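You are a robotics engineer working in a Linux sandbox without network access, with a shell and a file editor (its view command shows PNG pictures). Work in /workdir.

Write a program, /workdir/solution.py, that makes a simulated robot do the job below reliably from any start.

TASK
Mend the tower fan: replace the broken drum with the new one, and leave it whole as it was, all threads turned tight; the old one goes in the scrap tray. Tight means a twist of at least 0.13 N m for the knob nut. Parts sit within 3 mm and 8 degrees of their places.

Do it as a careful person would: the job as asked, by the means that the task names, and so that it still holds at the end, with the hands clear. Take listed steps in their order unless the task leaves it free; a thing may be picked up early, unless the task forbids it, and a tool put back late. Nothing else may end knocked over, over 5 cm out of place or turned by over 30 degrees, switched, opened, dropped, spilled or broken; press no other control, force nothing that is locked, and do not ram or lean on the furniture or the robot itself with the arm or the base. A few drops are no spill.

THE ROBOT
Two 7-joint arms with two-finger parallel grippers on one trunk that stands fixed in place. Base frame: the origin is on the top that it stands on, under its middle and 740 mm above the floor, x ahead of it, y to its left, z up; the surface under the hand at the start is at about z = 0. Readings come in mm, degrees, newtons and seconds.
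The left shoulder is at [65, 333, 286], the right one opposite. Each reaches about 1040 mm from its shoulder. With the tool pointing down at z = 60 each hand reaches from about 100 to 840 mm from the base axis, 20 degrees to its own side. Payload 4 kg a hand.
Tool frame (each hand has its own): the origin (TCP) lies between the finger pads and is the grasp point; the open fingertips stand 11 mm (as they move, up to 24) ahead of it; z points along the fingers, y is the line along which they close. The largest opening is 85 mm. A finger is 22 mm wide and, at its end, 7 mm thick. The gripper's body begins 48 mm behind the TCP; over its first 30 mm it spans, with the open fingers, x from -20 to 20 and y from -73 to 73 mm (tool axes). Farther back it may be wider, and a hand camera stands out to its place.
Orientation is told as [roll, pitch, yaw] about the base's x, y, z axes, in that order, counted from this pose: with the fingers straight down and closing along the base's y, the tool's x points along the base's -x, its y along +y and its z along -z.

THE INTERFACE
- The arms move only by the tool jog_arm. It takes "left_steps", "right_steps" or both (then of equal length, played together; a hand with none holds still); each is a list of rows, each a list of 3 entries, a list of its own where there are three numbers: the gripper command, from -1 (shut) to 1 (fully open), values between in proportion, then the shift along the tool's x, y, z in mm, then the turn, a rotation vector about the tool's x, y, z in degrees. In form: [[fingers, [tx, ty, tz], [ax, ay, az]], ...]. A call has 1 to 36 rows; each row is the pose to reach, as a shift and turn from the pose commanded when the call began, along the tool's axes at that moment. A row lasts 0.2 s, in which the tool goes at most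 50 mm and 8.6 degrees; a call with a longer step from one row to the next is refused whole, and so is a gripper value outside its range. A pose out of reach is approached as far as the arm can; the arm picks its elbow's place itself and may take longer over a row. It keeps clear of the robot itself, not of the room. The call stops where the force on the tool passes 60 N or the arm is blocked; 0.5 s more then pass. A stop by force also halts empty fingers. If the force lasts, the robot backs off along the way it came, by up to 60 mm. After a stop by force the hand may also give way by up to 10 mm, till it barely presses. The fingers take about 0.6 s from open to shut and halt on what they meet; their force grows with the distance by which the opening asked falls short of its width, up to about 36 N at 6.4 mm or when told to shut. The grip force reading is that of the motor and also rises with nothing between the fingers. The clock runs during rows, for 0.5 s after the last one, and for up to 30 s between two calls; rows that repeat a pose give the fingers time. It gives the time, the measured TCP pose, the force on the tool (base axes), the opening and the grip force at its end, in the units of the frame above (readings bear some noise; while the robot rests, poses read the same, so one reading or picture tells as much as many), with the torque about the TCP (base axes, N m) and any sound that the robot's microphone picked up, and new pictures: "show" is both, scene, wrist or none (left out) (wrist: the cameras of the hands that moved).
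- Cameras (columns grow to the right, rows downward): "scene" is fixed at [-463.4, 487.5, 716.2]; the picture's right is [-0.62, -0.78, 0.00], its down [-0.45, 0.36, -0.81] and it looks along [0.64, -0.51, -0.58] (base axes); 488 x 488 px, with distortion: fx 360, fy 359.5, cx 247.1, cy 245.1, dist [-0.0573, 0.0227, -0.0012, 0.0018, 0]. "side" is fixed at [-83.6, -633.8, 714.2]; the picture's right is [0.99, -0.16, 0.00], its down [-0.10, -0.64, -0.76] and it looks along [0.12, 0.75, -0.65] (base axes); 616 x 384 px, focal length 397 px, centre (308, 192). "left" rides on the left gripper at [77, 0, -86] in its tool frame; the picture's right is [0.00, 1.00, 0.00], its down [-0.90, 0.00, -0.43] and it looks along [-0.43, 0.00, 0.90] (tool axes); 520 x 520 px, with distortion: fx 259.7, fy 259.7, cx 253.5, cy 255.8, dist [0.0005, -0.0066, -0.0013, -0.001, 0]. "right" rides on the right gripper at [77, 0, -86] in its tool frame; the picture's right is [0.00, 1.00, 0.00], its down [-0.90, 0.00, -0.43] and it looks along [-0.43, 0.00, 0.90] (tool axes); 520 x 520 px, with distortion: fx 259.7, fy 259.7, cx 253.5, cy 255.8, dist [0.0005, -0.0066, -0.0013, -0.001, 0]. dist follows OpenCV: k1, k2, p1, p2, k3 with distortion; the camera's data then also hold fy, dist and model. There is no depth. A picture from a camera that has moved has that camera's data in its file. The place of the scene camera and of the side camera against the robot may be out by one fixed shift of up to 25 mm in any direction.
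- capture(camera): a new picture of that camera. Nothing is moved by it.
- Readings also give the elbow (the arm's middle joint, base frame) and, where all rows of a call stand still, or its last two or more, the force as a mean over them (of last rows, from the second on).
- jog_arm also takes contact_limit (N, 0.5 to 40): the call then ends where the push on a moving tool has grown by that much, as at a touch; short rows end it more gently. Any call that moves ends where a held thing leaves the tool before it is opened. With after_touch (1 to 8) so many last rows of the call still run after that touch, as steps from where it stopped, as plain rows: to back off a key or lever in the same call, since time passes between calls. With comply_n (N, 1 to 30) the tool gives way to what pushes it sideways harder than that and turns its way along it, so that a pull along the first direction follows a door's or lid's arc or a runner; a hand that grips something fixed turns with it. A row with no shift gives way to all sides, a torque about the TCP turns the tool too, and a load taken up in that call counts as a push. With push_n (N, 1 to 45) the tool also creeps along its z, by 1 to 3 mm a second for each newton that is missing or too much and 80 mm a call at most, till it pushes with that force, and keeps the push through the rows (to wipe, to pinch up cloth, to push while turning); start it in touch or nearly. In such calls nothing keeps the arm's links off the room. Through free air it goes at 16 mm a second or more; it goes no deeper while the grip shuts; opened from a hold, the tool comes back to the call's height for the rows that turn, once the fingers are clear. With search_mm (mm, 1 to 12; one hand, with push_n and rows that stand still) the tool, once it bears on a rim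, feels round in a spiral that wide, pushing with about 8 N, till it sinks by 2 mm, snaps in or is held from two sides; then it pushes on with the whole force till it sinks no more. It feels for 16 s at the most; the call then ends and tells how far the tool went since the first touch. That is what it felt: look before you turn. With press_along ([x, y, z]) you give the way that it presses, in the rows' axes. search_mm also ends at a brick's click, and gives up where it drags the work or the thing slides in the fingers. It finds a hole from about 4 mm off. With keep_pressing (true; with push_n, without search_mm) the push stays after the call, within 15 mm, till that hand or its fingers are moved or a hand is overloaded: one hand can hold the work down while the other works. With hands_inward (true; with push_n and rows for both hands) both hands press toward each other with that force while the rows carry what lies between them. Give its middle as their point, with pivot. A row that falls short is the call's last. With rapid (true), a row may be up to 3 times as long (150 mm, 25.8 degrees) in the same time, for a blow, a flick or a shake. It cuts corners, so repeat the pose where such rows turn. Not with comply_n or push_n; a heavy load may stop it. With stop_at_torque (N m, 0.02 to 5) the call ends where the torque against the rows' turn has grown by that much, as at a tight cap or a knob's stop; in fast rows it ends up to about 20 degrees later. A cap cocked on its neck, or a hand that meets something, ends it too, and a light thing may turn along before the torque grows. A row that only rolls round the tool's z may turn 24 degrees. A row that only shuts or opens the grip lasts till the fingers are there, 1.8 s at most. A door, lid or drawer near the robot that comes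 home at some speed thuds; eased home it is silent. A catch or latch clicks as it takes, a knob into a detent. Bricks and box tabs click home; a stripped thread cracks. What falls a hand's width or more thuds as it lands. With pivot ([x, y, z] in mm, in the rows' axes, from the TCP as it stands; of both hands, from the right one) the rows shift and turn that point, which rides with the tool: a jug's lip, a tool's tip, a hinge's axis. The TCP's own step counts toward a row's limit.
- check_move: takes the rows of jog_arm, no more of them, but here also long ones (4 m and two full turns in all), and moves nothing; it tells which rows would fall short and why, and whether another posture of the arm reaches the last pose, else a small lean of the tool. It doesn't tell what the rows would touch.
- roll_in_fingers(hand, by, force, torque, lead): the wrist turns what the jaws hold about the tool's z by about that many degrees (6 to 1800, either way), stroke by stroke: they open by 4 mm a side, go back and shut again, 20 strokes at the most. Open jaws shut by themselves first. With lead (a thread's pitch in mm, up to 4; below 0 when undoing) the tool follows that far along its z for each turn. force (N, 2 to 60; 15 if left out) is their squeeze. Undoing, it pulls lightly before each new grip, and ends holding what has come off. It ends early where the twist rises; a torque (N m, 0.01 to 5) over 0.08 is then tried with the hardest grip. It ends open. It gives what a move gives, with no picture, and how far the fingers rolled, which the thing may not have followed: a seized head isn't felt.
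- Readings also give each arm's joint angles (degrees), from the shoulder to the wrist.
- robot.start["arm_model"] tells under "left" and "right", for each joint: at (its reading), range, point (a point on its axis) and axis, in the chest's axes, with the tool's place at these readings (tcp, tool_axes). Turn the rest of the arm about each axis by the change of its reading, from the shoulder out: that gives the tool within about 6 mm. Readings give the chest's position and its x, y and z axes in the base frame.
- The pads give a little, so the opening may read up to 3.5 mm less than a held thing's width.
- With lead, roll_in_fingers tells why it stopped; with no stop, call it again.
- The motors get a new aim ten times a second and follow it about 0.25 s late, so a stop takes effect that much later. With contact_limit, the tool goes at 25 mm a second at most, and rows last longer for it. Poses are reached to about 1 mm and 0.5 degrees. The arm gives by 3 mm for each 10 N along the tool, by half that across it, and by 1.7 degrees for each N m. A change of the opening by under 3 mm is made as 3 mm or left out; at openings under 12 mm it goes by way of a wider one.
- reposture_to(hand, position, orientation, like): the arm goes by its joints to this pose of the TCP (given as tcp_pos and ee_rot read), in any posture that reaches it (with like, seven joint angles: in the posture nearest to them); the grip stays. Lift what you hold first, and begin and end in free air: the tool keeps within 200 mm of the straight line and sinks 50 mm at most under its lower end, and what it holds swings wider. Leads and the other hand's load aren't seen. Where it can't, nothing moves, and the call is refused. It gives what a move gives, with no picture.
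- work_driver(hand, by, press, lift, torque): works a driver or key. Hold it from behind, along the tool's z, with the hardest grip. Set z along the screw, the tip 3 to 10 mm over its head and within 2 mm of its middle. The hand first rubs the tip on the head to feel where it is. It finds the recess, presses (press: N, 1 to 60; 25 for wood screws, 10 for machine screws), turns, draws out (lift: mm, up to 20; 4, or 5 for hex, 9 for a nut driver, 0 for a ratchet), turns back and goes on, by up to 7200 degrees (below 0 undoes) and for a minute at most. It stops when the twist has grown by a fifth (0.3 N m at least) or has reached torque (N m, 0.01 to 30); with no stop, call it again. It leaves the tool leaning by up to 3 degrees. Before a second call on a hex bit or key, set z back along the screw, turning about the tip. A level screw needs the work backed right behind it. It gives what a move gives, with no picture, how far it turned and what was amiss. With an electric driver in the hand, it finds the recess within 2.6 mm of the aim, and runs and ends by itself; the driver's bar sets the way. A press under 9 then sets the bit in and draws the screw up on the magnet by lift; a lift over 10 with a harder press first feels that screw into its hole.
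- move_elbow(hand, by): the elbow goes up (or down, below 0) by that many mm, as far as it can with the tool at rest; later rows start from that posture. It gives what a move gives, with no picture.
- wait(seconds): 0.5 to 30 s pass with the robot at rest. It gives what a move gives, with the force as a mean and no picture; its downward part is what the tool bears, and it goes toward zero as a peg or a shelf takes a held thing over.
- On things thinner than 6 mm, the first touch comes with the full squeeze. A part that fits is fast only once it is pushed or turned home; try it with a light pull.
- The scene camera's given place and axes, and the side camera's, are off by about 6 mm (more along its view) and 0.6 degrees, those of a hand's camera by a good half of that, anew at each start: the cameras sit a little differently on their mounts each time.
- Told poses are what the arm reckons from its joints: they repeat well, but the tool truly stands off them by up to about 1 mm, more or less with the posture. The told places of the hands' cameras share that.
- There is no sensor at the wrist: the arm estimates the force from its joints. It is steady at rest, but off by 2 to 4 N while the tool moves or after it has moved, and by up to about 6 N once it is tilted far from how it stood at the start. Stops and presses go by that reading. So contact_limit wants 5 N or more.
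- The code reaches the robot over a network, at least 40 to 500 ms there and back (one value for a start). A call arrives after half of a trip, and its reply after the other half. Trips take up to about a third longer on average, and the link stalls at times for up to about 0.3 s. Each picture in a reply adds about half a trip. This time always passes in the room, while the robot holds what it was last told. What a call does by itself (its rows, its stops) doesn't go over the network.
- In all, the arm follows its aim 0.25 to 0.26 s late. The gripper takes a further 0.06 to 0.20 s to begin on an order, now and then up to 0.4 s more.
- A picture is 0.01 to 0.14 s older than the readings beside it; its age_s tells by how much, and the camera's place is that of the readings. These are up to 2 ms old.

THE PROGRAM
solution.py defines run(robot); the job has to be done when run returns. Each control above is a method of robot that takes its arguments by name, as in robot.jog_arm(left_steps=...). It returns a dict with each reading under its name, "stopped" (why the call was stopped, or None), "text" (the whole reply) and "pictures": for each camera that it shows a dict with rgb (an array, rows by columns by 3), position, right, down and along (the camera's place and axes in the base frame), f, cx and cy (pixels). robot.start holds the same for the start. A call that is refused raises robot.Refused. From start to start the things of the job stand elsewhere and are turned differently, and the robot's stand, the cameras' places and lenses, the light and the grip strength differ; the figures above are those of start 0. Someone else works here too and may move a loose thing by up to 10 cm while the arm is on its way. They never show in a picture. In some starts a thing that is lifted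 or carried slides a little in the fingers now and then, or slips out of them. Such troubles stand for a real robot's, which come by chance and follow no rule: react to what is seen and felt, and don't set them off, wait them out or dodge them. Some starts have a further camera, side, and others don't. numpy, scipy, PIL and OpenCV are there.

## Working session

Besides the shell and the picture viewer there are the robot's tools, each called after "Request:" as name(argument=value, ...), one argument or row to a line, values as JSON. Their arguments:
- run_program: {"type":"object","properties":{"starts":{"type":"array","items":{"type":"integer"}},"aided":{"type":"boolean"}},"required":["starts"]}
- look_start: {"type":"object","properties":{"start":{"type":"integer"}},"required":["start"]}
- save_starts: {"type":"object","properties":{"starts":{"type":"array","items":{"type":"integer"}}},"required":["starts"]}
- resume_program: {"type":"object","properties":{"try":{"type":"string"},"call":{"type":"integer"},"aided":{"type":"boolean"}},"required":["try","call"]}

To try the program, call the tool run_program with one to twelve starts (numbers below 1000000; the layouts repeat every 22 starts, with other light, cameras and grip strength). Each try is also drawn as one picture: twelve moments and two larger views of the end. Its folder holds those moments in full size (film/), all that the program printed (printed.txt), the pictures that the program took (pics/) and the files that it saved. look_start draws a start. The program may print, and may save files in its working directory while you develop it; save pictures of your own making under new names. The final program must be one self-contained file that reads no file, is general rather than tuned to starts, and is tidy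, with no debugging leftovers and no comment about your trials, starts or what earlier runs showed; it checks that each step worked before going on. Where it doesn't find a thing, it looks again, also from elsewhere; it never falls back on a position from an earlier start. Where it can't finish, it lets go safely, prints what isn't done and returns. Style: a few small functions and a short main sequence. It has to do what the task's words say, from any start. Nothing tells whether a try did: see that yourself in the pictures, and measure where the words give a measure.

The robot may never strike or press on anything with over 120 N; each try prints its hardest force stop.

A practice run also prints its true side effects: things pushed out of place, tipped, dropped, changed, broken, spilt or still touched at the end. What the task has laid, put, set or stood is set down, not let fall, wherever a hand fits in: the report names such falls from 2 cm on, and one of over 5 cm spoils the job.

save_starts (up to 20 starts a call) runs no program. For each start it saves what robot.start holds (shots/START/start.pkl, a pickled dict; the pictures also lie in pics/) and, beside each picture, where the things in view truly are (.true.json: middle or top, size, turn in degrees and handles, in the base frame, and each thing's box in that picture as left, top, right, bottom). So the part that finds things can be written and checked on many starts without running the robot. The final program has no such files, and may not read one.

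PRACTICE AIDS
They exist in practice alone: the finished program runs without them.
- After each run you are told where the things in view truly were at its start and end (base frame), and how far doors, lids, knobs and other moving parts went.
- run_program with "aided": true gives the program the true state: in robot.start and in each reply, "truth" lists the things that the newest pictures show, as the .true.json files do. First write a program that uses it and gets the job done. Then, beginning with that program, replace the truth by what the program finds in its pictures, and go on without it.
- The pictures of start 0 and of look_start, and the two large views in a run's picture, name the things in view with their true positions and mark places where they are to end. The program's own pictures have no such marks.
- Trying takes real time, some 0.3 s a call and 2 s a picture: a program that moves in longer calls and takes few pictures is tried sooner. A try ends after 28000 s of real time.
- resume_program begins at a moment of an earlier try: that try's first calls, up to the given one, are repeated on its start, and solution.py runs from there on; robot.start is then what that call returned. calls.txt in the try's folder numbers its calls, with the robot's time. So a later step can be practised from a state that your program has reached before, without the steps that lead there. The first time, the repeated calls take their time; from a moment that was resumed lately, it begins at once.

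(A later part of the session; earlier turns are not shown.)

Request:
run_program(
  starts=[174,175,176,177,178,179,180,181,182,183],
)

```text
start 174: the program ran to its end; ended at 760 s after 398 calls; force stops 0; side effects: none; picture: runs/045_start174/film.png
truly, at the start (base frame, mm): tower fan foot middle [102.0, 169.0, 74.0], turned -20.0 degrees; drum middle [105.0, 34.0, 45.0], turned 14.0 degrees; louvre sleeve middle [102.0, 169.0, 75.0], turned -20.0 degrees; top plate middle [102.0, 169.0, 131.0], turned -20.0 degrees; knob nut middle [102.0, 169.0, 147.0], turned -20.0 degrees; broken drum middle [102.0, 169.0, 76.0], turned -20.0 degrees; scrap tray top [195.0, -202.0, 4.0], turned -112.0 degrees; tower fan leaflet middle [428.0, 209.0, 133.0], turned -102.0 degrees
truly, at the end (base frame, mm): tower fan foot middle [101.0, 172.0, 74.0], turned -17.0 degrees; drum middle [101.0, 172.0, 76.0], turned 16.0 degrees; louvre sleeve middle [101.0, 173.0, 75.0], turned -18.0 degrees; top plate middle [101.0, 173.0, 131.0], turned 54.0 degrees; knob nut middle [101.0, 172.0, 147.0], turned 6.0 degrees; broken drum middle [195.0, -202.0, 49.0], turned -81.0 degrees; scrap tray top [195.0, -202.0, 4.0], turned -112.0 degrees; scrap tray middle [195.0, -202.0, 14.0], turned -112.0 degrees; tower fan leaflet middle [428.0, 209.0, 133.0], turned -102.0 degrees

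start 175: the program ran to its end; ended at 1357 s after 839 calls; force stops 0; side effects: none; picture: runs/045_start175/film.png
truly, at the start (base frame, mm): tower fan foot middle [149.0, 218.0, 74.0], turned -76.0 degrees; drum middle [307.0, 44.0, 45.0], turned -144.0 degrees; louvre sleeve middle [149.0, 218.0, 75.0], turned -76.0 degrees; top plate middle [149.0, 218.0, 131.0], turned -76.0 degrees; knob nut middle [149.0, 218.0, 147.0], turned -76.0 degrees; broken drum middle [149.0, 218.0, 76.0], turned -76.0 degrees; scrap tray top [66.0, -161.0, 4.0], turned -79.0 degrees; tower fan leaflet middle [426.0, 334.0, 133.0], turned -78.0 degrees; blower drum carton middle [450.0, -270.0, 55.0], turned -88.0 degrees
truly, at the end (base frame, mm): tower fan foot middle [150.0, 218.0, 74.0], turned -72.0 degrees; drum middle [150.0, 218.0, 76.0], turned -126.0 degrees; louvre sleeve middle [150.0, 218.0, 75.0], turned -71.0 degrees; top plate middle [150.0, 218.0, 131.0], turned 69.0 degrees; knob nut middle [150.0, 218.0, 149.0], turned -4.0 degrees; broken drum middle [71.0, -160.0, 49.0], turned -60.0 degrees; scrap tray top [66.0, -161.0, 4.0], turned -79.0 degrees; tower fan leaflet middle [426.0, 334.0, 133.0], turned -78.0 degrees; scrap tray middle [66.0, -161.0, 14.0], turned -79.0 degrees
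Trouble: the knob nut doesn't tighten
Trouble: the right hand finds no way
Trouble: the right hand finds no way
Trouble: the right hand finds no way
Trouble: the right hand finds no way
Trouble: the right hand finds no way
Trouble: the right hand finds no way
Trouble: the right hand finds no way
Not done: screw the knob nut tight, check the scrap tray
The hands may not be clear: the right hand finds no way

start 176: the program ran to its end; ended at 699 s after 319 calls; force stops 0; side effects: none; picture: runs/045_start176/film.png
truly, at the start (base frame, mm): tower fan foot middle [159.0, 67.0, 74.0], turned -62.0 degrees; drum middle [112.0, 232.0, 45.0], turned -49.0 degrees; louvre sleeve middle [159.0, 67.0, 75.0], turned -62.0 degrees; top plate middle [159.0, 67.0, 131.0], turned -62.0 degrees; knob nut middle [159.0, 67.0, 147.0], turned -62.0 degrees; broken drum middle [159.0, 67.0, 76.0], turned -62.0 degrees; scrap tray top [31.0, -187.0, 4.0], turned -79.0 degrees; tower fan leaflet middle [393.0, 262.0, 133.0], turned -74.0 degrees; blower drum carton middle [450.0, -320.0, 55.0], turned -88.0 degrees
truly, at the end (base frame, mm): tower fan foot middle [157.0, 64.0, 74.0], turned -70.0 degrees; drum middle [157.0, 65.0, 76.0], turned -68.0 degrees; louvre sleeve middle [157.0, 64.0, 75.0], turned -69.0 degrees; top plate middle [158.0, 64.0, 131.0], turned -72.0 degrees; knob nut middle [157.0, 64.0, 147.0], turned -72.0 degrees; broken drum middle [30.0, -184.0, 49.0], turned -29.0 degrees; scrap tray top [31.0, -187.0, 4.0], turned -79.0 degrees; tower fan leaflet middle [393.0, 262.0, 133.0], turned -74.0 degrees; blower drum carton middle [450.0, -320.0, 55.0], turned -88.0 degrees; scrap tray middle [31.0, -187.0, 14.0], turned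 -79.0 degrees

start 177: the program ran to its end; ended at 633 s after 333 calls; force stops 0; side effects: none; picture: runs/045_start177/film.png
truly, at the start (base frame, mm): tower fan foot middle [254.0, 89.0, 74.0], turned -174.0 degrees; drum middle [217.0, -101.0, 45.0], turned -71.0 degrees; louvre sleeve middle [254.0, 89.0, 75.0], turned -174.0 degrees; top plate middle [254.0, 89.0, 131.0], turned -174.0 degrees; knob nut middle [254.0, 89.0, 147.0], turned -174.0 degrees; broken drum middle [254.0, 89.0, 76.0], turned -174.0 degrees; scrap tray top [74.0, -174.0, 4.0], turned -70.0 degrees; tower fan leaflet middle [487.0, 24.0, 133.0], turned -84.0 degrees
truly, at the end (base frame, mm): tower fan foot middle [253.0, 91.0, 74.0], turned -174.0 degrees; drum middle [253.0, 90.0, 76.0], turned -65.0 degrees; louvre sleeve middle [253.0, 90.0, 75.0], turned -173.0 degrees; top plate middle [253.0, 90.0, 131.0], turned -102.0 degrees; knob nut middle [253.0, 91.0, 147.0], turned -172.0 degrees; broken drum middle [77.0, -172.0, 49.0], turned -150.0 degrees; scrap tray top [74.0, -174.0, 4.0], turned -70.0 degrees; tower fan leaflet middle [487.0, 24.0, 133.0], turned -84.0 degrees; scrap tray middle [74.0, -174.0, 14.0], turned -70.0 degrees
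Trouble: the top plate isn't where it was

start 178: the program ran to its end; ended at 668 s after 335 calls; force stops 0; side effects: none; picture: runs/045_start178/film.png
truly, at the start (base frame, mm): tower fan foot middle [63.0, 147.0, 74.0], turned 117.0 degrees; drum middle [235.0, 224.0, 45.0], turned 117.0 degrees; louvre sleeve middle [63.0, 147.0, 75.0], turned 117.0 degrees; top plate middle [63.0, 147.0, 131.0], turned 117.0 degrees; knob nut middle [63.0, 147.0, 147.0], turned 117.0 degrees; broken drum middle [63.0, 147.0, 76.0], turned 117.0 degrees; scrap tray top [186.0, 528.0, 4.0], turned 79.0 degrees; scrap tray middle [186.0, 528.0, 14.0], turned 79.0 degrees
truly, at the end (base frame, mm): tower fan foot middle [63.0, 148.0, 74.0], turned 114.0 degrees; drum middle [64.0, 149.0, 76.0], turned 161.0 degrees; louvre sleeve middle [64.0, 148.0, 75.0], turned 115.0 degrees; top plate middle [63.0, 148.0, 131.0], turned -174.0 degrees; knob nut middle [63.0, 148.0, 147.0], turned -76.0 degrees; broken drum middle [191.0, 550.0, 49.0], turned -80.0 degrees; scrap tray top [186.0, 528.0, 4.0], turned 79.0 degrees

start 179: the program ran to its end; ended at 689 s after 329 calls; force stops 0; side effects: none; picture: runs/045_start179/film.png
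truly, at the start (base frame, mm): tower fan foot middle [233.0, -200.0, 74.0], turned -23.0 degrees; drum middle [49.0, -152.0, 45.0], turned 145.0 degrees; louvre sleeve middle [233.0, -200.0, 75.0], turned -23.0 degrees; top plate middle [233.0, -200.0, 131.0], turned -23.0 degrees; knob nut middle [233.0, -200.0, 147.0], turned -23.0 degrees; broken drum middle [233.0, -200.0, 76.0], turned -23.0 degrees; scrap tray top [363.0, -390.0, 4.0], turned 171.0 degrees; tower fan leaflet middle [395.0, -86.0, 133.0], turned -49.0 degrees; scrap tray middle [363.0, -390.0, 14.0], turned 171.0 degrees; blower drum carton middle [721.0, -297.0, 55.0], turned -43.0 degrees
truly, at the end (base frame, mm): tower fan foot middle [233.0, -201.0, 74.0], turned -26.0 degrees; drum middle [234.0, -201.0, 76.0], turned 159.0 degrees; louvre sleeve middle [234.0, -200.0, 75.0], turned -25.0 degrees; top plate middle [234.0, -201.0, 131.0], turned 42.0 degrees; knob nut middle [233.0, -201.0, 147.0], turned -23.0 degrees; broken drum middle [361.0, -389.0, 49.0], turned -178.0 degrees; scrap tray top [363.0, -390.0, 4.0], turned 171.0 degrees; tower fan leaflet middle [395.0, -86.0, 133.0], turned -49.0 degrees

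start 180: the program ran to its end; ended at 612 s after 324 calls; force stops 0; side effects: none; picture: runs/045_start180/film.png
truly, at the start (base frame, mm): tower fan foot middle [215.0, -194.0, 74.0], turned -139.0 degrees; drum middle [330.0, -258.0, 45.0], turned 101.0 degrees; louvre sleeve middle [215.0, -194.0, 75.0], turned -139.0 degrees; top plate middle [215.0, -194.0, 131.0], turned -139.0 degrees; knob nut middle [215.0, -194.0, 147.0], turned -139.0 degrees; broken drum middle [215.0, -194.0, 76.0], turned -139.0 degrees; scrap tray top [262.0, -379.0, 4.0], turned -55.0 degrees; tower fan leaflet middle [368.0, -13.0, 133.0], turned -43.0 degrees; scrap tray middle [262.0, -379.0, 14.0], turned -55.0 degrees
truly, at the end (base frame, mm): tower fan foot middle [217.0, -199.0, 74.0], turned -146.0 degrees; drum middle [217.0, -199.0, 76.0], turned 85.0 degrees; louvre sleeve middle [216.0, -199.0, 75.0], turned -146.0 degrees; top plate middle [217.0, -199.0, 131.0], turned -134.0 degrees; knob nut middle [217.0, -199.0, 147.0], turned -145.0 degrees; broken drum middle [261.0, -380.0, 49.0], turned -116.0 degrees; scrap tray top [262.0, -379.0, 4.0], turned -55.0 degrees; tower fan leaflet middle [368.0, -13.0, 133.0], turned -43.0 degrees; scrap tray middle [262.0, -379.0, 14.0], turned -55.0 degrees

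start 181: the program ran to its end; ended at 640 s after 312 calls; force stops 0; side effects: none; picture: runs/045_start181/film.png
truly, at the start (base frame, mm): tower fan foot middle [201.0, 175.0, 74.0], turned -93.0 degrees; drum middle [201.0, 30.0, 45.0], turned 112.0 degrees; louvre sleeve middle [201.0, 175.0, 75.0], turned -93.0 degrees; top plate middle [201.0, 175.0, 131.0], turned -93.0 degrees; knob nut middle [201.0, 175.0, 147.0], turned -93.0 degrees; broken drum middle [201.0, 175.0, 76.0], turned -93.0 degrees; scrap tray top [154.0, -174.0, 4.0], turned -104.0 degrees; tower fan leaflet middle [432.0, 186.0, 133.0], turned -71.0 degrees
truly, at the end (base frame, mm): tower fan foot middle [202.0, 175.0, 74.0], turned -92.0 degrees; drum middle [202.0, 175.0, 76.0], turned 119.0 degrees; louvre sleeve middle [203.0, 175.0, 75.0], turned -91.0 degrees; top plate middle [203.0, 175.0, 131.0], turned -59.0 degrees; knob nut middle [202.0, 175.0, 147.0], turned -110.0 degrees; broken drum middle [152.0, -173.0, 49.0], turned -103.0 degrees; scrap tray top [154.0, -174.0, 4.0], turned -104.0 degrees; blower drum carton middle [500.0, -320.0, 55.0], turned -88.0 degrees; tower fan leaflet middle [432.0, 186.0, 133.0], turned -71.0 degrees

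start 182: the program ran to its end; ended at 631 s after 309 calls; force stops 0; side effects: none; picture: runs/045_start182/film.png
truly, at the start (base frame, mm): tower fan foot middle [141.0, -31.0, 74.0], turned 114.0 degrees; drum middle [11.0, -160.0, 45.0], turned 74.0 degrees; louvre sleeve middle [141.0, -31.0, 75.0], turned 114.0 degrees; top plate middle [141.0, -31.0, 131.0], turned 114.0 degrees; knob nut middle [141.0, -31.0, 147.0], turned 114.0 degrees; scrap tray top [157.0, 151.0, 4.0], turned 101.0 degrees
truly, at the end (base frame, mm): tower fan foot middle [141.0, -30.0, 74.0], turned 110.0 degrees; drum middle [140.0, -30.0, 76.0], turned 84.0 degrees; louvre sleeve middle [141.0, -30.0, 75.0], turned 109.0 degrees; top plate middle [141.0, -31.0, 131.0], turned 127.0 degrees; knob nut middle [141.0, -30.0, 147.0], turned 120.0 degrees; broken drum middle [174.0, 129.0, 49.0], turned 131.0 degrees; scrap tray top [157.0, 151.0, 4.0], turned 101.0 degrees; scrap tray middle [157.0, 151.0, 14.0], turned 101.0 degrees; tower fan leaflet middle [-244.0, -139.0, 133.0], turned 85.0 degrees

start 183: the program ran to its end; ended at 705 s after 428 calls; force stops 0; side effects: none; picture: runs/045_start183/film.png
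truly, at the start (base frame, mm): tower fan foot middle [119.0, -187.0, 74.0], turned -62.0 degrees; drum middle [215.0, -336.0, 45.0], turned 79.0 degrees; louvre sleeve middle [119.0, -187.0, 75.0], turned -62.0 degrees; top plate middle [119.0, -187.0, 131.0], turned -62.0 degrees; knob nut middle [119.0, -187.0, 147.0], turned -62.0 degrees; scrap tray top [169.0, -607.0, 4.0], turned -91.0 degrees; tower fan leaflet middle [450.0, -351.0, 133.0], turned -84.0 degrees; blower drum carton middle [500.0, -720.0, 55.0], turned -88.0 degrees
truly, at the end (base frame, mm): tower fan foot middle [118.0, -188.0, 74.0], turned -65.0 degrees; drum middle [118.0, -188.0, 76.0], turned 63.0 degrees; louvre sleeve middle [118.0, -187.0, 75.0], turned -65.0 degrees; top plate middle [118.0, -188.0, 131.0], turned -38.0 degrees; knob nut middle [118.0, -188.0, 147.0], turned 139.0 degrees; broken drum middle [168.0, -607.0, 49.0], turned 169.0 degrees; scrap tray top [169.0, -607.0, 4.0], turned -91.0 degrees; scrap tray middle [169.0, -607.0, 14.0], turned -91.0 degrees; tower fan leaflet middle [450.0, -351.0, 133.0], turned -84.0 degrees; blower drum carton middle [500.0, -720.0, 55.0], turned -88.0 degrees
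```

```bash
cd /workdir; ls runs/045_start175; tail -n 560 runs/045_start175/calls.txt | awk '{printf "%s:%s:%s  ", $1,$2,$4} END{print ""}' | cut -c1-9000; sed -n 330,392p solution.py; sed -n 874,890p solution.py; grep -n "def regrip" -A22 solution.py
```

```text
calls.txt
film
film.png
pics
printed.txt
solution.py
280:550.8:check_move  281:555.1:jog_arm  282:556.7:move_elbow  283:558.0:move_elbow  284:559.4:check_move  285:562.5:jog_arm  286:562.9:capture  287:566.0:jog_arm  288:568.8:jog_arm  289:569.9:jog_arm  290:571.0:jog_arm  291:571.4:capture  292:573.3:jog_arm  293:573.7:capture  294:575.8:jog_arm  295:577.4:check_move  296:581.6:jog_arm  297:584.2:move_elbow  298:584.6:capture  299:586.1:jog_arm  300:587.2:jog_arm  301:588.4:jog_arm  302:589.5:jog_arm  303:591.1:jog_arm  304:592.2:jog_arm  305:593.7:jog_arm  306:597.9:jog_arm  307:599.1:jog_arm  308:600.2:jog_arm  309:601.5:jog_arm  310:603.4:jog_arm  311:604.8:jog_arm  312:605.9:jog_arm  313:607.2:jog_arm  314:608.6:jog_arm  315:609.9:jog_arm  316:611.0:jog_arm  317:612.3:jog_arm  318:614.4:jog_arm  319:615.7:jog_arm  320:616.8:jog_arm  321:618.1:jog_arm  322:619.6:jog_arm  323:620.9:jog_arm  324:622.0:jog_arm  325:623.2:jog_arm  326:624.9:jog_arm  327:626.2:jog_arm  328:627.3:jog_arm  329:628.8:jog_arm  330:630.3:jog_arm  331:631.6:jog_arm  332:632.8:jog_arm  333:633.9:jog_arm  334:635.9:jog_arm  335:637.3:jog_arm  336:638.4:jog_arm  337:639.7:jog_arm  338:641.2:jog_arm  339:642.4:jog_arm  340:643.7:jog_arm  341:645.3:jog_arm  342:646.7:jog_arm  343:647.8:jog_arm  344:649.1:jog_arm  345:650.7:jog_arm  346:652.0:jog_arm  347:653.1:jog_arm  348:654.9:jog_arm  349:656.9:jog_arm  350:658.3:jog_arm  351:660.1:jog_arm  352:661.6:jog_arm  353:663.1:jog_arm  354:664.4:jog_arm  355:665.6:jog_arm  356:666.8:jog_arm  357:668.6:jog_arm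  358:669.9:jog_arm  359:671.0:jog_arm  360:672.3:jog_arm  361:673.8:jog_arm  362:675.1:jog_arm  363:677.0:jog_arm  364:678.5:jog_arm  365:679.6:jog_arm  366:680.9:jog_arm  367:682.5:jog_arm  368:683.6:jog_arm  369:684.9:jog_arm  370:686.1:jog_arm  371:687.8:jog_arm  372:689.1:jog_arm  373:690.3:jog_arm  374:691.6:jog_arm  375:693.0:jog_arm  376:694.3:jog_arm  377:695.4:jog_arm  378:696.7:jog_arm  379:698.2:jog_arm  380:699.5:jog_arm  381:700.6:jog_arm  382:702.0:jog_arm  383:703.5:jog_arm  384:704.6:jog_arm  385:705.8:jog_arm  386:707.5:jog_arm  387:708.8:jog_arm  388:709.9:jog_arm  389:711.4:jog_arm  390:712.9:jog_arm  391:714.0:jog_arm  392:715.2:jog_arm  393:717.2:jog_arm  394:718.6:jog_arm  395:719.7:jog_arm  396:721.0:jog_arm  397:722.5:jog_arm  398:723.6:jog_arm  399:724.9:jog_arm  400:726.2:jog_arm  401:727.3:jog_arm  402:728.6:jog_arm  403:730.1:jog_arm  404:731.2:jog_arm  405:732.5:jog_arm  406:733.8:jog_arm  407:735.9:jog_arm  408:737.2:jog_arm  409:738.4:jog_arm  410:739.7:jog_arm  411:741.2:jog_arm  412:742.3:jog_arm  413:744.3:jog_arm  414:745.6:jog_arm  415:746.7:jog_arm  416:748.0:jog_arm  417:749.4:jog_arm  418:750.8:jog_arm  419:752.5:jog_arm  420:753.8:jog_arm  421:754.9:jog_arm  422:756.6:jog_arm  423:758.1:jog_arm  424:759.3:jog_arm  425:761.0:jog_arm  426:762.4:jog_arm  427:763.5:jog_arm  428:764.8:jog_arm  429:766.3:jog_arm  430:767.4:jog_arm  431:768.9:jog_arm  432:770.2:jog_arm  433:772.1:jog_arm  434:774.2:jog_arm  435:775.8:jog_arm  436:776.8:jog_arm  437:779.0:jog_arm  438:780.4:jog_arm  439:781.5:jog_arm  440:783.0:jog_arm  441:784.4:jog_arm  442:785.5:jog_arm  443:787.0:jog_arm  444:788.4:jog_arm  445:789.5:jog_arm  446:791.2:jog_arm  447:792.8:jog_arm  448:793.9:jog_arm  449:795.4:jog_arm  450:796.7:jog_arm  451:797.8:jog_arm  452:799.1:jog_arm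  453:800.6:jog_arm  454:801.8:jog_arm  455:802.9:jog_arm  456:804.1:jog_arm  457:805.7:jog_arm  458:807.1:jog_arm  459:808.2:jog_arm  460:809.6:jog_arm  461:811.1:jog_arm  462:812.4:jog_arm  463:813.6:jog_arm  464:815.6:jog_arm  465:817.0:jog_arm  466:818.0:jog_arm  467:819.4:jog_arm  468:820.9:jog_arm  469:822.2:jog_arm  470:823.4:jog_arm  471:825.6:jog_arm  472:827.0:jog_arm  473:828.1:jog_arm  474:829.6:jog_arm  475:831.1:jog_arm  476:832.2:jog_arm  477:834.3:jog_arm  478:835.6:jog_arm  479:836.7:jog_arm  480:838.2:jog_arm  481:839.6:jog_arm  482:840.7:jog_arm  483:842.5:jog_arm  484:843.9:jog_arm  485:845.1:jog_arm  486:846.4:jog_arm  487:847.9:jog_arm  488:849.0:jog_arm  489:850.7:jog_arm  490:852.1:jog_arm  491:853.2:jog_arm  492:854.5:jog_arm  493:856.0:jog_arm  494:857.1:jog_arm  495:859.1:jog_arm  496:860.4:jog_arm  497:861.5:jog_arm  498:862.8:jog_arm  499:864.3:jog_arm  500:865.6:jog_arm  501:867.8:jog_arm  502:869.1:jog_arm  503:870.2:jog_arm  504:871.5:jog_arm  505:873.2:jog_arm  506:874.5:jog_arm  507:876.4:jog_arm  508:877.8:jog_arm  509:878.9:jog_arm  510:880.2:jog_arm  511:881.6:jog_arm  512:882.9:jog_arm  513:884.6:jog_arm  514:885.9:jog_arm  515:887.0:jog_arm  516:888.5:jog_arm  517:890.0:jog_arm  518:891.2:jog_arm  519:893.2:jog_arm  520:894.5:jog_arm  521:895.6:jog_arm  522:896.9:jog_arm  523:898.4:jog_arm  524:899.7:jog_arm  525:900.9:jog_arm  526:902.2:jog_arm  527:904.3:jog_arm  528:905.7:jog_arm  529:906.8:jog_arm  530:908.5:jog_arm  531:910.0:jog_arm  532:911.1:jog_arm  533:913.3:jog_arm  534:914.7:jog_arm  535:915.8:jog_arm  536:917.3:jog_arm  537:918.8:jog_arm  538:920.0:jog_arm  539:922.0:jog_arm  540:923.4:jog_arm  541:924.5:jog_arm  542:926.2:jog_arm  543:928.4:jog_arm  544:929.6:jog_arm  545:931.8:jog_arm  546:933.1:jog_arm  547:934.2:jog_arm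  548:935.5:jog_arm  549:937.0:jog_arm  550:938.3:jog_arm  551:939.5:jog_arm  552:941.2:jog_arm  553:942.5:jog_arm  554:943.6:jog_arm  555:944.9:jog_arm  556:946.4:jog_arm  557:947.6:jog_arm  558:948.9:jog_arm  559:950.0:jog_arm  560:951.5:jog_arm  561:952.9:jog_arm  562:954.0:jog_arm  563:955.3:jog_arm  564:956.8:jog_arm  565:958.7:jog_arm  566:960.7:jog_arm  567:962.1:jog_arm  568:964.0:jog_arm  569:965.2:jog_arm  570:966.6:jog_arm  571:967.7:jog_arm  572:969.7:jog_arm  573:971.0:jog_arm  574:972.9:jog_arm  575:975.0:jog_arm  576:976.3:jog_arm  577:977.4:jog_arm  578:978.9:jog_arm  579:980.3:jog_arm  580:981.4:jog_arm  581:982.7:jog_arm  582:984.2:jog_arm  583:985.3:jog_arm  584:987.3:jog_arm  585:988.9:jog_arm  586:990.0:jog_arm  587:991.3:jog_arm  588:992.8:jog_arm  589:994.0:jog_arm  590:996.0:jog_arm  591:997.3:jog_arm  592:998.4:jog_arm  593:999.8:jog_arm  594:1001.2:jog_arm  595:1002.5:jog_arm  596:1004.7:jog_arm  597:1006.0:jog_arm  598:1007.1:jog_arm  599:1008.5:jog_arm  600:1010.0:jog_arm  601:1011.1:jog_arm  602:1012.6:jog_arm  603:1014.0:jog_arm  604:1015.1:jog_arm  605:1016.4:jog_arm  606:1017.9:jog_arm  607:1019.0:jog_arm  608:1020.8:jog_arm  609:1022.1:jog_arm  610:1023.2:jog_arm  611:1024.7:jog_arm  612:1026.2:jog_arm  613:1027.3:jog_arm  614:1029.5:jog_arm  615:1030.8:jog_arm  616:1032.0:jog_arm  617:1033.3:jog_arm  618:1034.8:jog_arm  619:1035.9:jog_arm  620:1037.4:jog_arm  621:1038.8:jog_arm  622:1039.8:jog_arm  623:1041.2:jog_arm  624:1042.7:jog_arm  625:1044.0:jog_arm  626:1045.9:jog_arm  627:1047.4:jog_arm  628:1048.5:jog_arm  629:1049.8:jog_arm  630:1051.3:jog_arm  631:1052.5:jog_arm  632:1053.8:jog_arm  633:1055.0:jog_arm  634:1057.2:jog_arm  635:1058.6:jog_arm  636:1059.7:jog_arm  637:1061.0:jog_arm  638:1062.5:jog_arm  639:1063.6:jog_arm  640:1065.4:jog_arm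  641:1066.8:jog_arm  642:1067.9:jog_arm  643:1069.2:jog_arm  644:1070.8:jog_arm  645:1072.0:jog_arm  646:1073.7:jog_arm  647:1075.2:jog_arm  648:1076.3:jog_arm  649:1077.7:jog_arm  650:1079.2:jog_arm  651:1080.5:jog_arm  652:1081.7:jog_arm  653:1083.0:jog_arm  654:1084.7:jog_arm  655:1086.0:jog_arm  656:1087.1:jog_arm  657:1088.7:jog_arm  658:1090.2:jog_arm  659:1091.3:jog_arm  660:1093.3:jog_arm  661:1094.6:jog_arm  662:1095.8:jog_arm  663:1097.1:jog_arm  664:1098.5:jog_arm  665:1099.6:jog_arm  666:1101.6:jog_arm  667:1103.0:jog_arm  668:1104.1:jog_arm  669:1105.6:jog_arm  670:1107.1:jog_arm  671:1108.2:jog_arm  672:1109.7:jog_arm  673:1111.0:jog_arm  674:1112.2:jog_arm  675:1113.5:jog_arm  676:1114.9:jog_arm  677:1116.0:jog_arm  678:1117.8:jog_arm  679:1119.1:jog_arm  680:1120.3:jog_arm  681:1121.6:jog_arm  682:1123.1:jog_arm  683:1124.2:jog_arm  684:1126.2:jog_arm  685:1127.6:jog_arm  686:1128.7:jog_arm  687:1130.0:jog_arm  688:1131.6:jog_arm  689:1132.9:jog_arm  690:1134.4:jog_arm  691:1135.8:jog_arm  692:1136.9:jog_arm  693:1138.2:jog_arm  694:1139.7:jog_arm  695:1140.8:jog_arm  696:1142.1:jog_arm  697:1143.6:jog_arm  698:1145.0:jog_arm  699:1146.0:jog_arm  700:1147.6:jog_arm  701:1149.1:jog_arm  702:1150.3:jog_arm  703:1152.0:jog_arm  704:1153.3:jog_arm  705:1154.4:jog_arm  706:1155.9:jog_arm  707:1157.4:jog_arm  708:1158.5:jog_arm  709:1159.7:jog_arm  710:1161.9:jog_arm  711:1163.2:jog_arm  712:1164.3:jog_arm  713:1165.7:jog_arm  714:1167.0:jog_arm  715:1168.3:jog_arm  716:1169.4:jog_arm  717:1171.4:jog_arm  718:1172.8:jog_arm  719:1173.9:jog_arm  720:1175.2:jog_arm  721:1176.6:jog_arm  722:1177.7:jog_arm  723:1179.2:jog_arm  724:1180.6:jog_arm  725:1181.7:jog_arm  726:1183.0:jog_arm  727:1184.5:jog_arm  728:1185.6:jog_arm  729:1187.4:jog_arm  730:1188.8:jog_arm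  731:1189.9:jog_arm  732:1191.4:jog_arm  733:1192.8:jog_arm  734:1194.0:jog_arm  735:1195.3:jog_arm  736:1197.2:jog_arm  737:1198.6:jog_arm  738:1199.7:jog_arm  739:1201.0:jog_arm  740:1202.5:jog_arm  741:1203.6:jog_arm  742:1205.4:jog_arm  743:1206.8:jog_arm  744:1207.9:jog_a
    def read(self, reply):
        def own(key):
            return np.array(reply[f"{self.name}_{key}"])

        turn = Rotation.from_euler("xyz", own("ee_rot"), degrees=True).as_rotvec(degrees=True)
        self.pose = nudge(np.r_[own("tcp_pos"), turn]) @ tool((0, 0, 0), 180)
        self.elbow, self.joints, self.width = own("elbow"), own("joint angles"), own("width")
        self.force, twist = own("force"), own("wrist_torque")[2]
        if self.opening:
            self.idle.append(twist)
        self.twist = twist - np.mean(self.idle)
        return reply["stopped"]

    def rows(self, poses):
        steps = inv(self.aim) @ poses
        turns = Rotation.from_matrix(steps[:, :3, :3]).as_rotvec(degrees=True)
        for before, turn in zip(turns, turns[1:]):
            if norm(turn - before) > 180:
                turn *= 1 - 360 / norm(turn)
        return [self.row(step[:3, 3], turn) for step, turn in zip(steps, turns)]

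    def row(self, shift=(0, 0, 0), turn=(0, 0, 0)):
        return [self.opening / 42.5 - 1, [float(v) for v in shift], [float(v) for v in turn]]

    def jog(self, rows, **options):
        """Run the rows; gives why they were stopped, if they were."""
        stopped = self.read(self.robot.jog_arm(**{f"{self.name}_steps": rows}, show="none", **options))
        self.aim = self.aim @ nudge(np.r_[rows[-1][1], rows[-1][2]])
        _, shift, turn = self.rows(self.pose[None])[0]
        if stopped or "push_n" in options:
            self.aim = self.pose @ frame((0, 0, 0 if stopped else GIVE * options["push_n"]))
        else:       # a small miss is the servos' play, a large one an error of the reckoning
            miss = max(norm(shift) / 2.5, norm(turn) / 1.5)
            self.aim = self.aim @ nudge(np.r_[shift, turn] * np.clip(miss, 0.25, 1))
        if self.held and self.width < 2 * self.held.radius - 8:
            part, self.held = self.held, None
            part.pose, part.lost = self.pose @ self.in_hand, True
            raise Trouble(f"the {part.name} has slipped out of the fingers")
        return stopped

    def reaches(self, poses):
        reply = self.robot.check_move(**{f"{self.name}_steps": self.rows(poses)})
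        return "fall short" not in reply["text"]

    def line(self, target, stride=30, **options):
        """Go straight to the target."""
        _, shift, turn = self.rows(target[None])[0]
        count = int(max(norm(shift) / stride, norm(turn) / 8)) + 1
        shares = np.linspace(0, 1, min(count, 36) + 1)[1:, None]
        return self.jog([self.row(*both) for both in zip(shares * shift, shares * turn)], **options)

    def settle(self, target, within=0.5):
        """Go to a target close by, and take out what the servos leave."""
        for _ in range(3):
            self.line(target)
            if norm(self.pose[:3, 3] - target[:3, 3]) < within:
                break

    def grip(self, opening):
        self.opening = min(opening, 85)
        return self.jog([self.row()])

    def roll(self, angle, stride=13, **options):

    def choose_worker(self):
        """Choose the arm that stands best at the fan, and the longest stroke that it has there."""
        options, headings = [], np.arange(-155, 156, 5)
        for arm in self.room.arms:
            azimuth = bearing(self.fan.pose[:3, 3] - arm.shoulder)
            points = self.fan.pose[:3, 3] + np.outer((165, 175, 118, 270), (0, 0, 1))
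            costs = self.room.cost(arm, tool(points[:, None], azimuth + headings), 56, [self.fan, *self.stack])
            sweep = costs[:2].max(0)
            for a in range(len(headings)):
                for b in range(a + 12, len(headings), 6):
                    cost = sweep[a:b + 1].max() + costs[:, a:b + 1].max(0).min() + 200 / (b - a)
                    options.append((cost, arm, azimuth + headings[[a, b]]))
        cost, self.worker, self.stroke = min(options, key=lambda option: option[0])
        if cost >= BLOCKED:
            raise Trouble("no hand can work at the fan")
        self.station = self.fan.pose
994:    def regrip(self, arm, part, turn):
995-        """Open the fingers round a part on the fan, roll them by the turn and grip it again."""
996-        arm.line(raised(arm.pose, 1))
997-        arm.grip(2 * part.radius + 14)
998-        arm.roll(turn)
999-        arm.settle(tool(part.pose[:3, 3] + (0, 0, part.grip), bearing(arm.pose[:3, 1]) + 90), 1.2)
1000-        self.close_on(arm, part)
1001-
1002-    def find_key(self, arm, place):
1003-        """Turn the sleeve under a light push, a little one way and then all round the other, till it drops."""
1004-        skip = [self.fan, self.sleeve, *self.stack]
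1005-        arm.roll(min(self.room.free_roll(arm, skip)[1], 12), 2, push_n=6, stop_at_torque=0.25)
1006-        for _ in range(14):
1007-            if arm.height_over(place) < HOME:
1008-                break
1009-            ahead, behind = self.room.free_roll(arm, skip)
1010-            if ahead <= -10:
1011-                arm.roll(max(ahead, -50), 2, push_n=6, stop_at_torque=0.25)
1012-            else:
1013-                self.sleeve.pose, arm.held = raised(place, arm.height_over(place)), None
1014-                self.regrip(arm, self.sleeve, behind)
1015-                self.hold(arm, self.sleeve)
1016-
```

View /workdir/runs/045_start175/film.png

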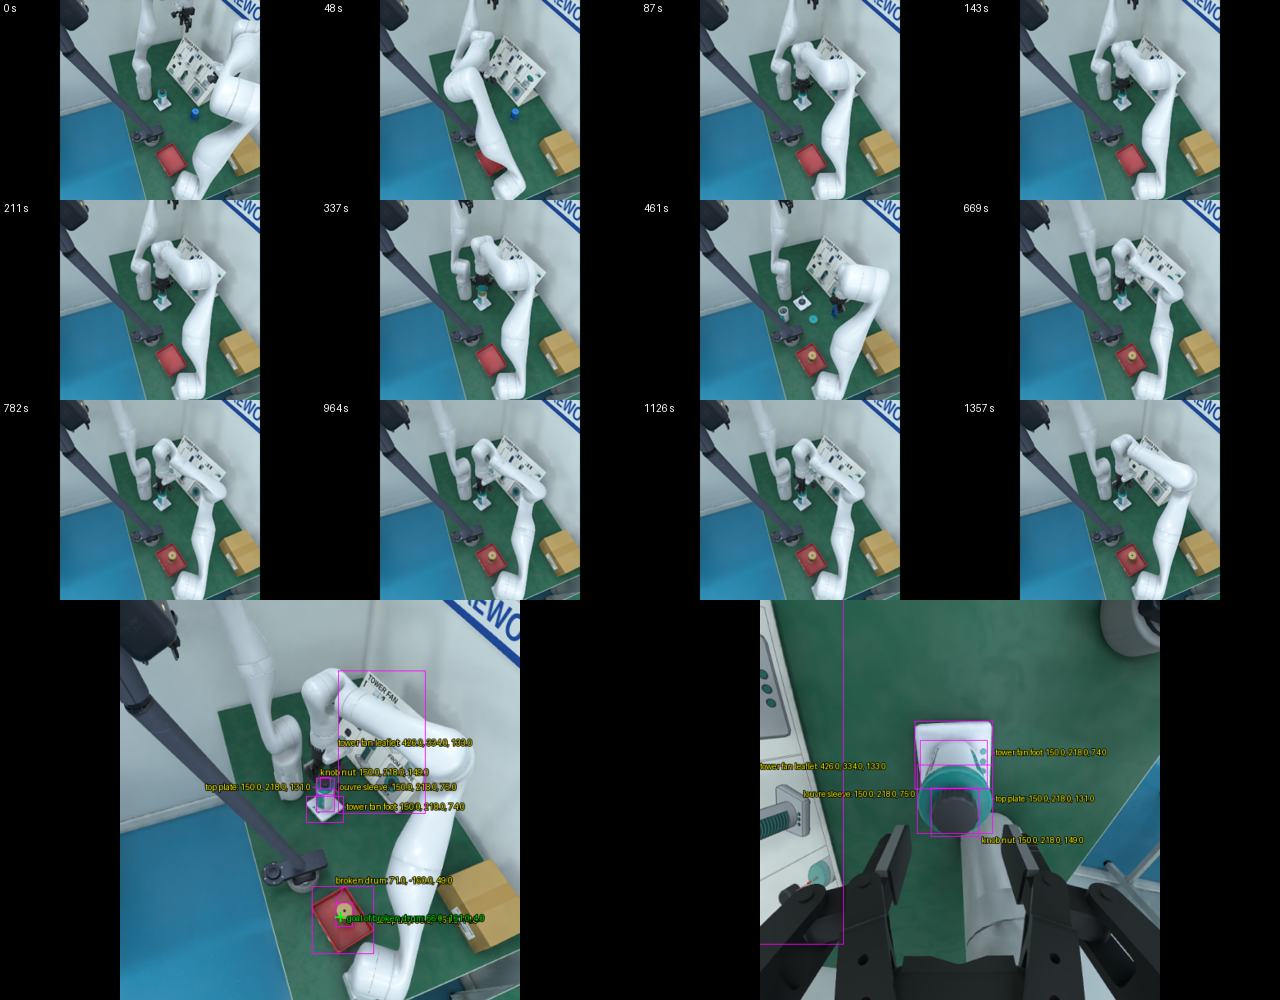

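```bash
cd /workdir; python3 - <<'E'
from PIL import Image, ImageDraw
ss=[174,176,177,178,179,180,181,182,183]
W=Image.new('RGB',(1500,1500))
for i,s in enumerate(ss):
    im=Image.open(f'runs/045_start{s}/film.png').convert('RGB')
    c=im.crop((120,600,520,1000)).resize((500,500))
    ImageDraw.Draw(c).text((5,5),str(s),fill=(255,0,0))
    W.paste(c,((i%3)*500,(i//3)*500))
W.save('/tmp/ends045.png')
E
for s in 174 175 176 177 178 179 180 181 182 183; do echo "== $s"; cat runs/045_start$s/printed.txt | sort | uniq -c; done; md5sum solution.py runs/045_start174/solution.py; grep -nE "open\(|truth|pickle|imwrite|\.save\(" solution.py
```

```text
== 174
== 175
      1 Not done: screw the knob nut tight, check the scrap tray
      1 The hands may not be clear: the right hand finds no way
      1 Trouble: the knob nut doesn't tighten
      7 Trouble: the right hand finds no way
== 176
== 177
      1 Trouble: the top plate isn't where it was
== 178
== 179
== 180
== 181
== 182
== 183
8686207f76987daa3bb25c50c1252076  solution.py
8686207f76987daa3bb25c50c1252076  runs/045_start174/solution.py
```

View /tmp/ends045.png

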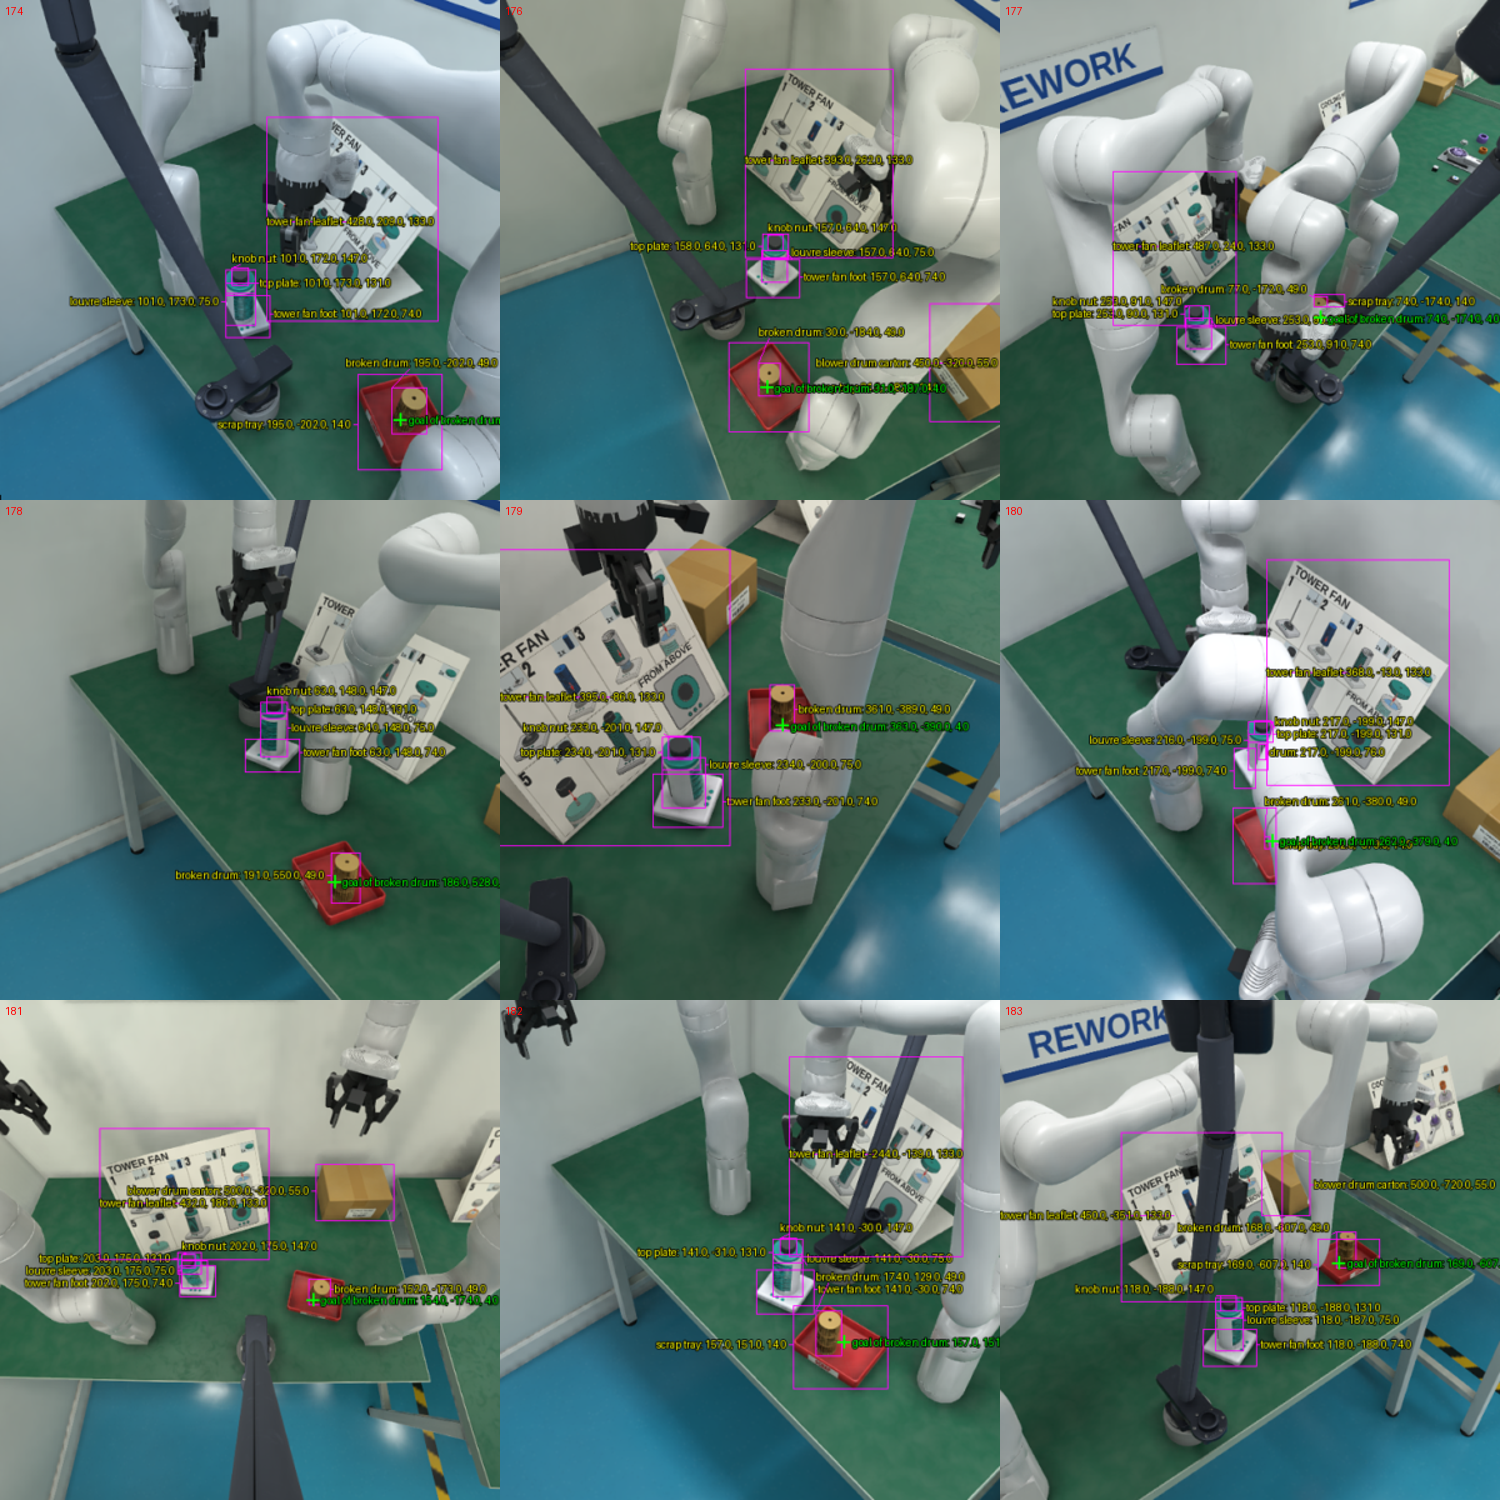

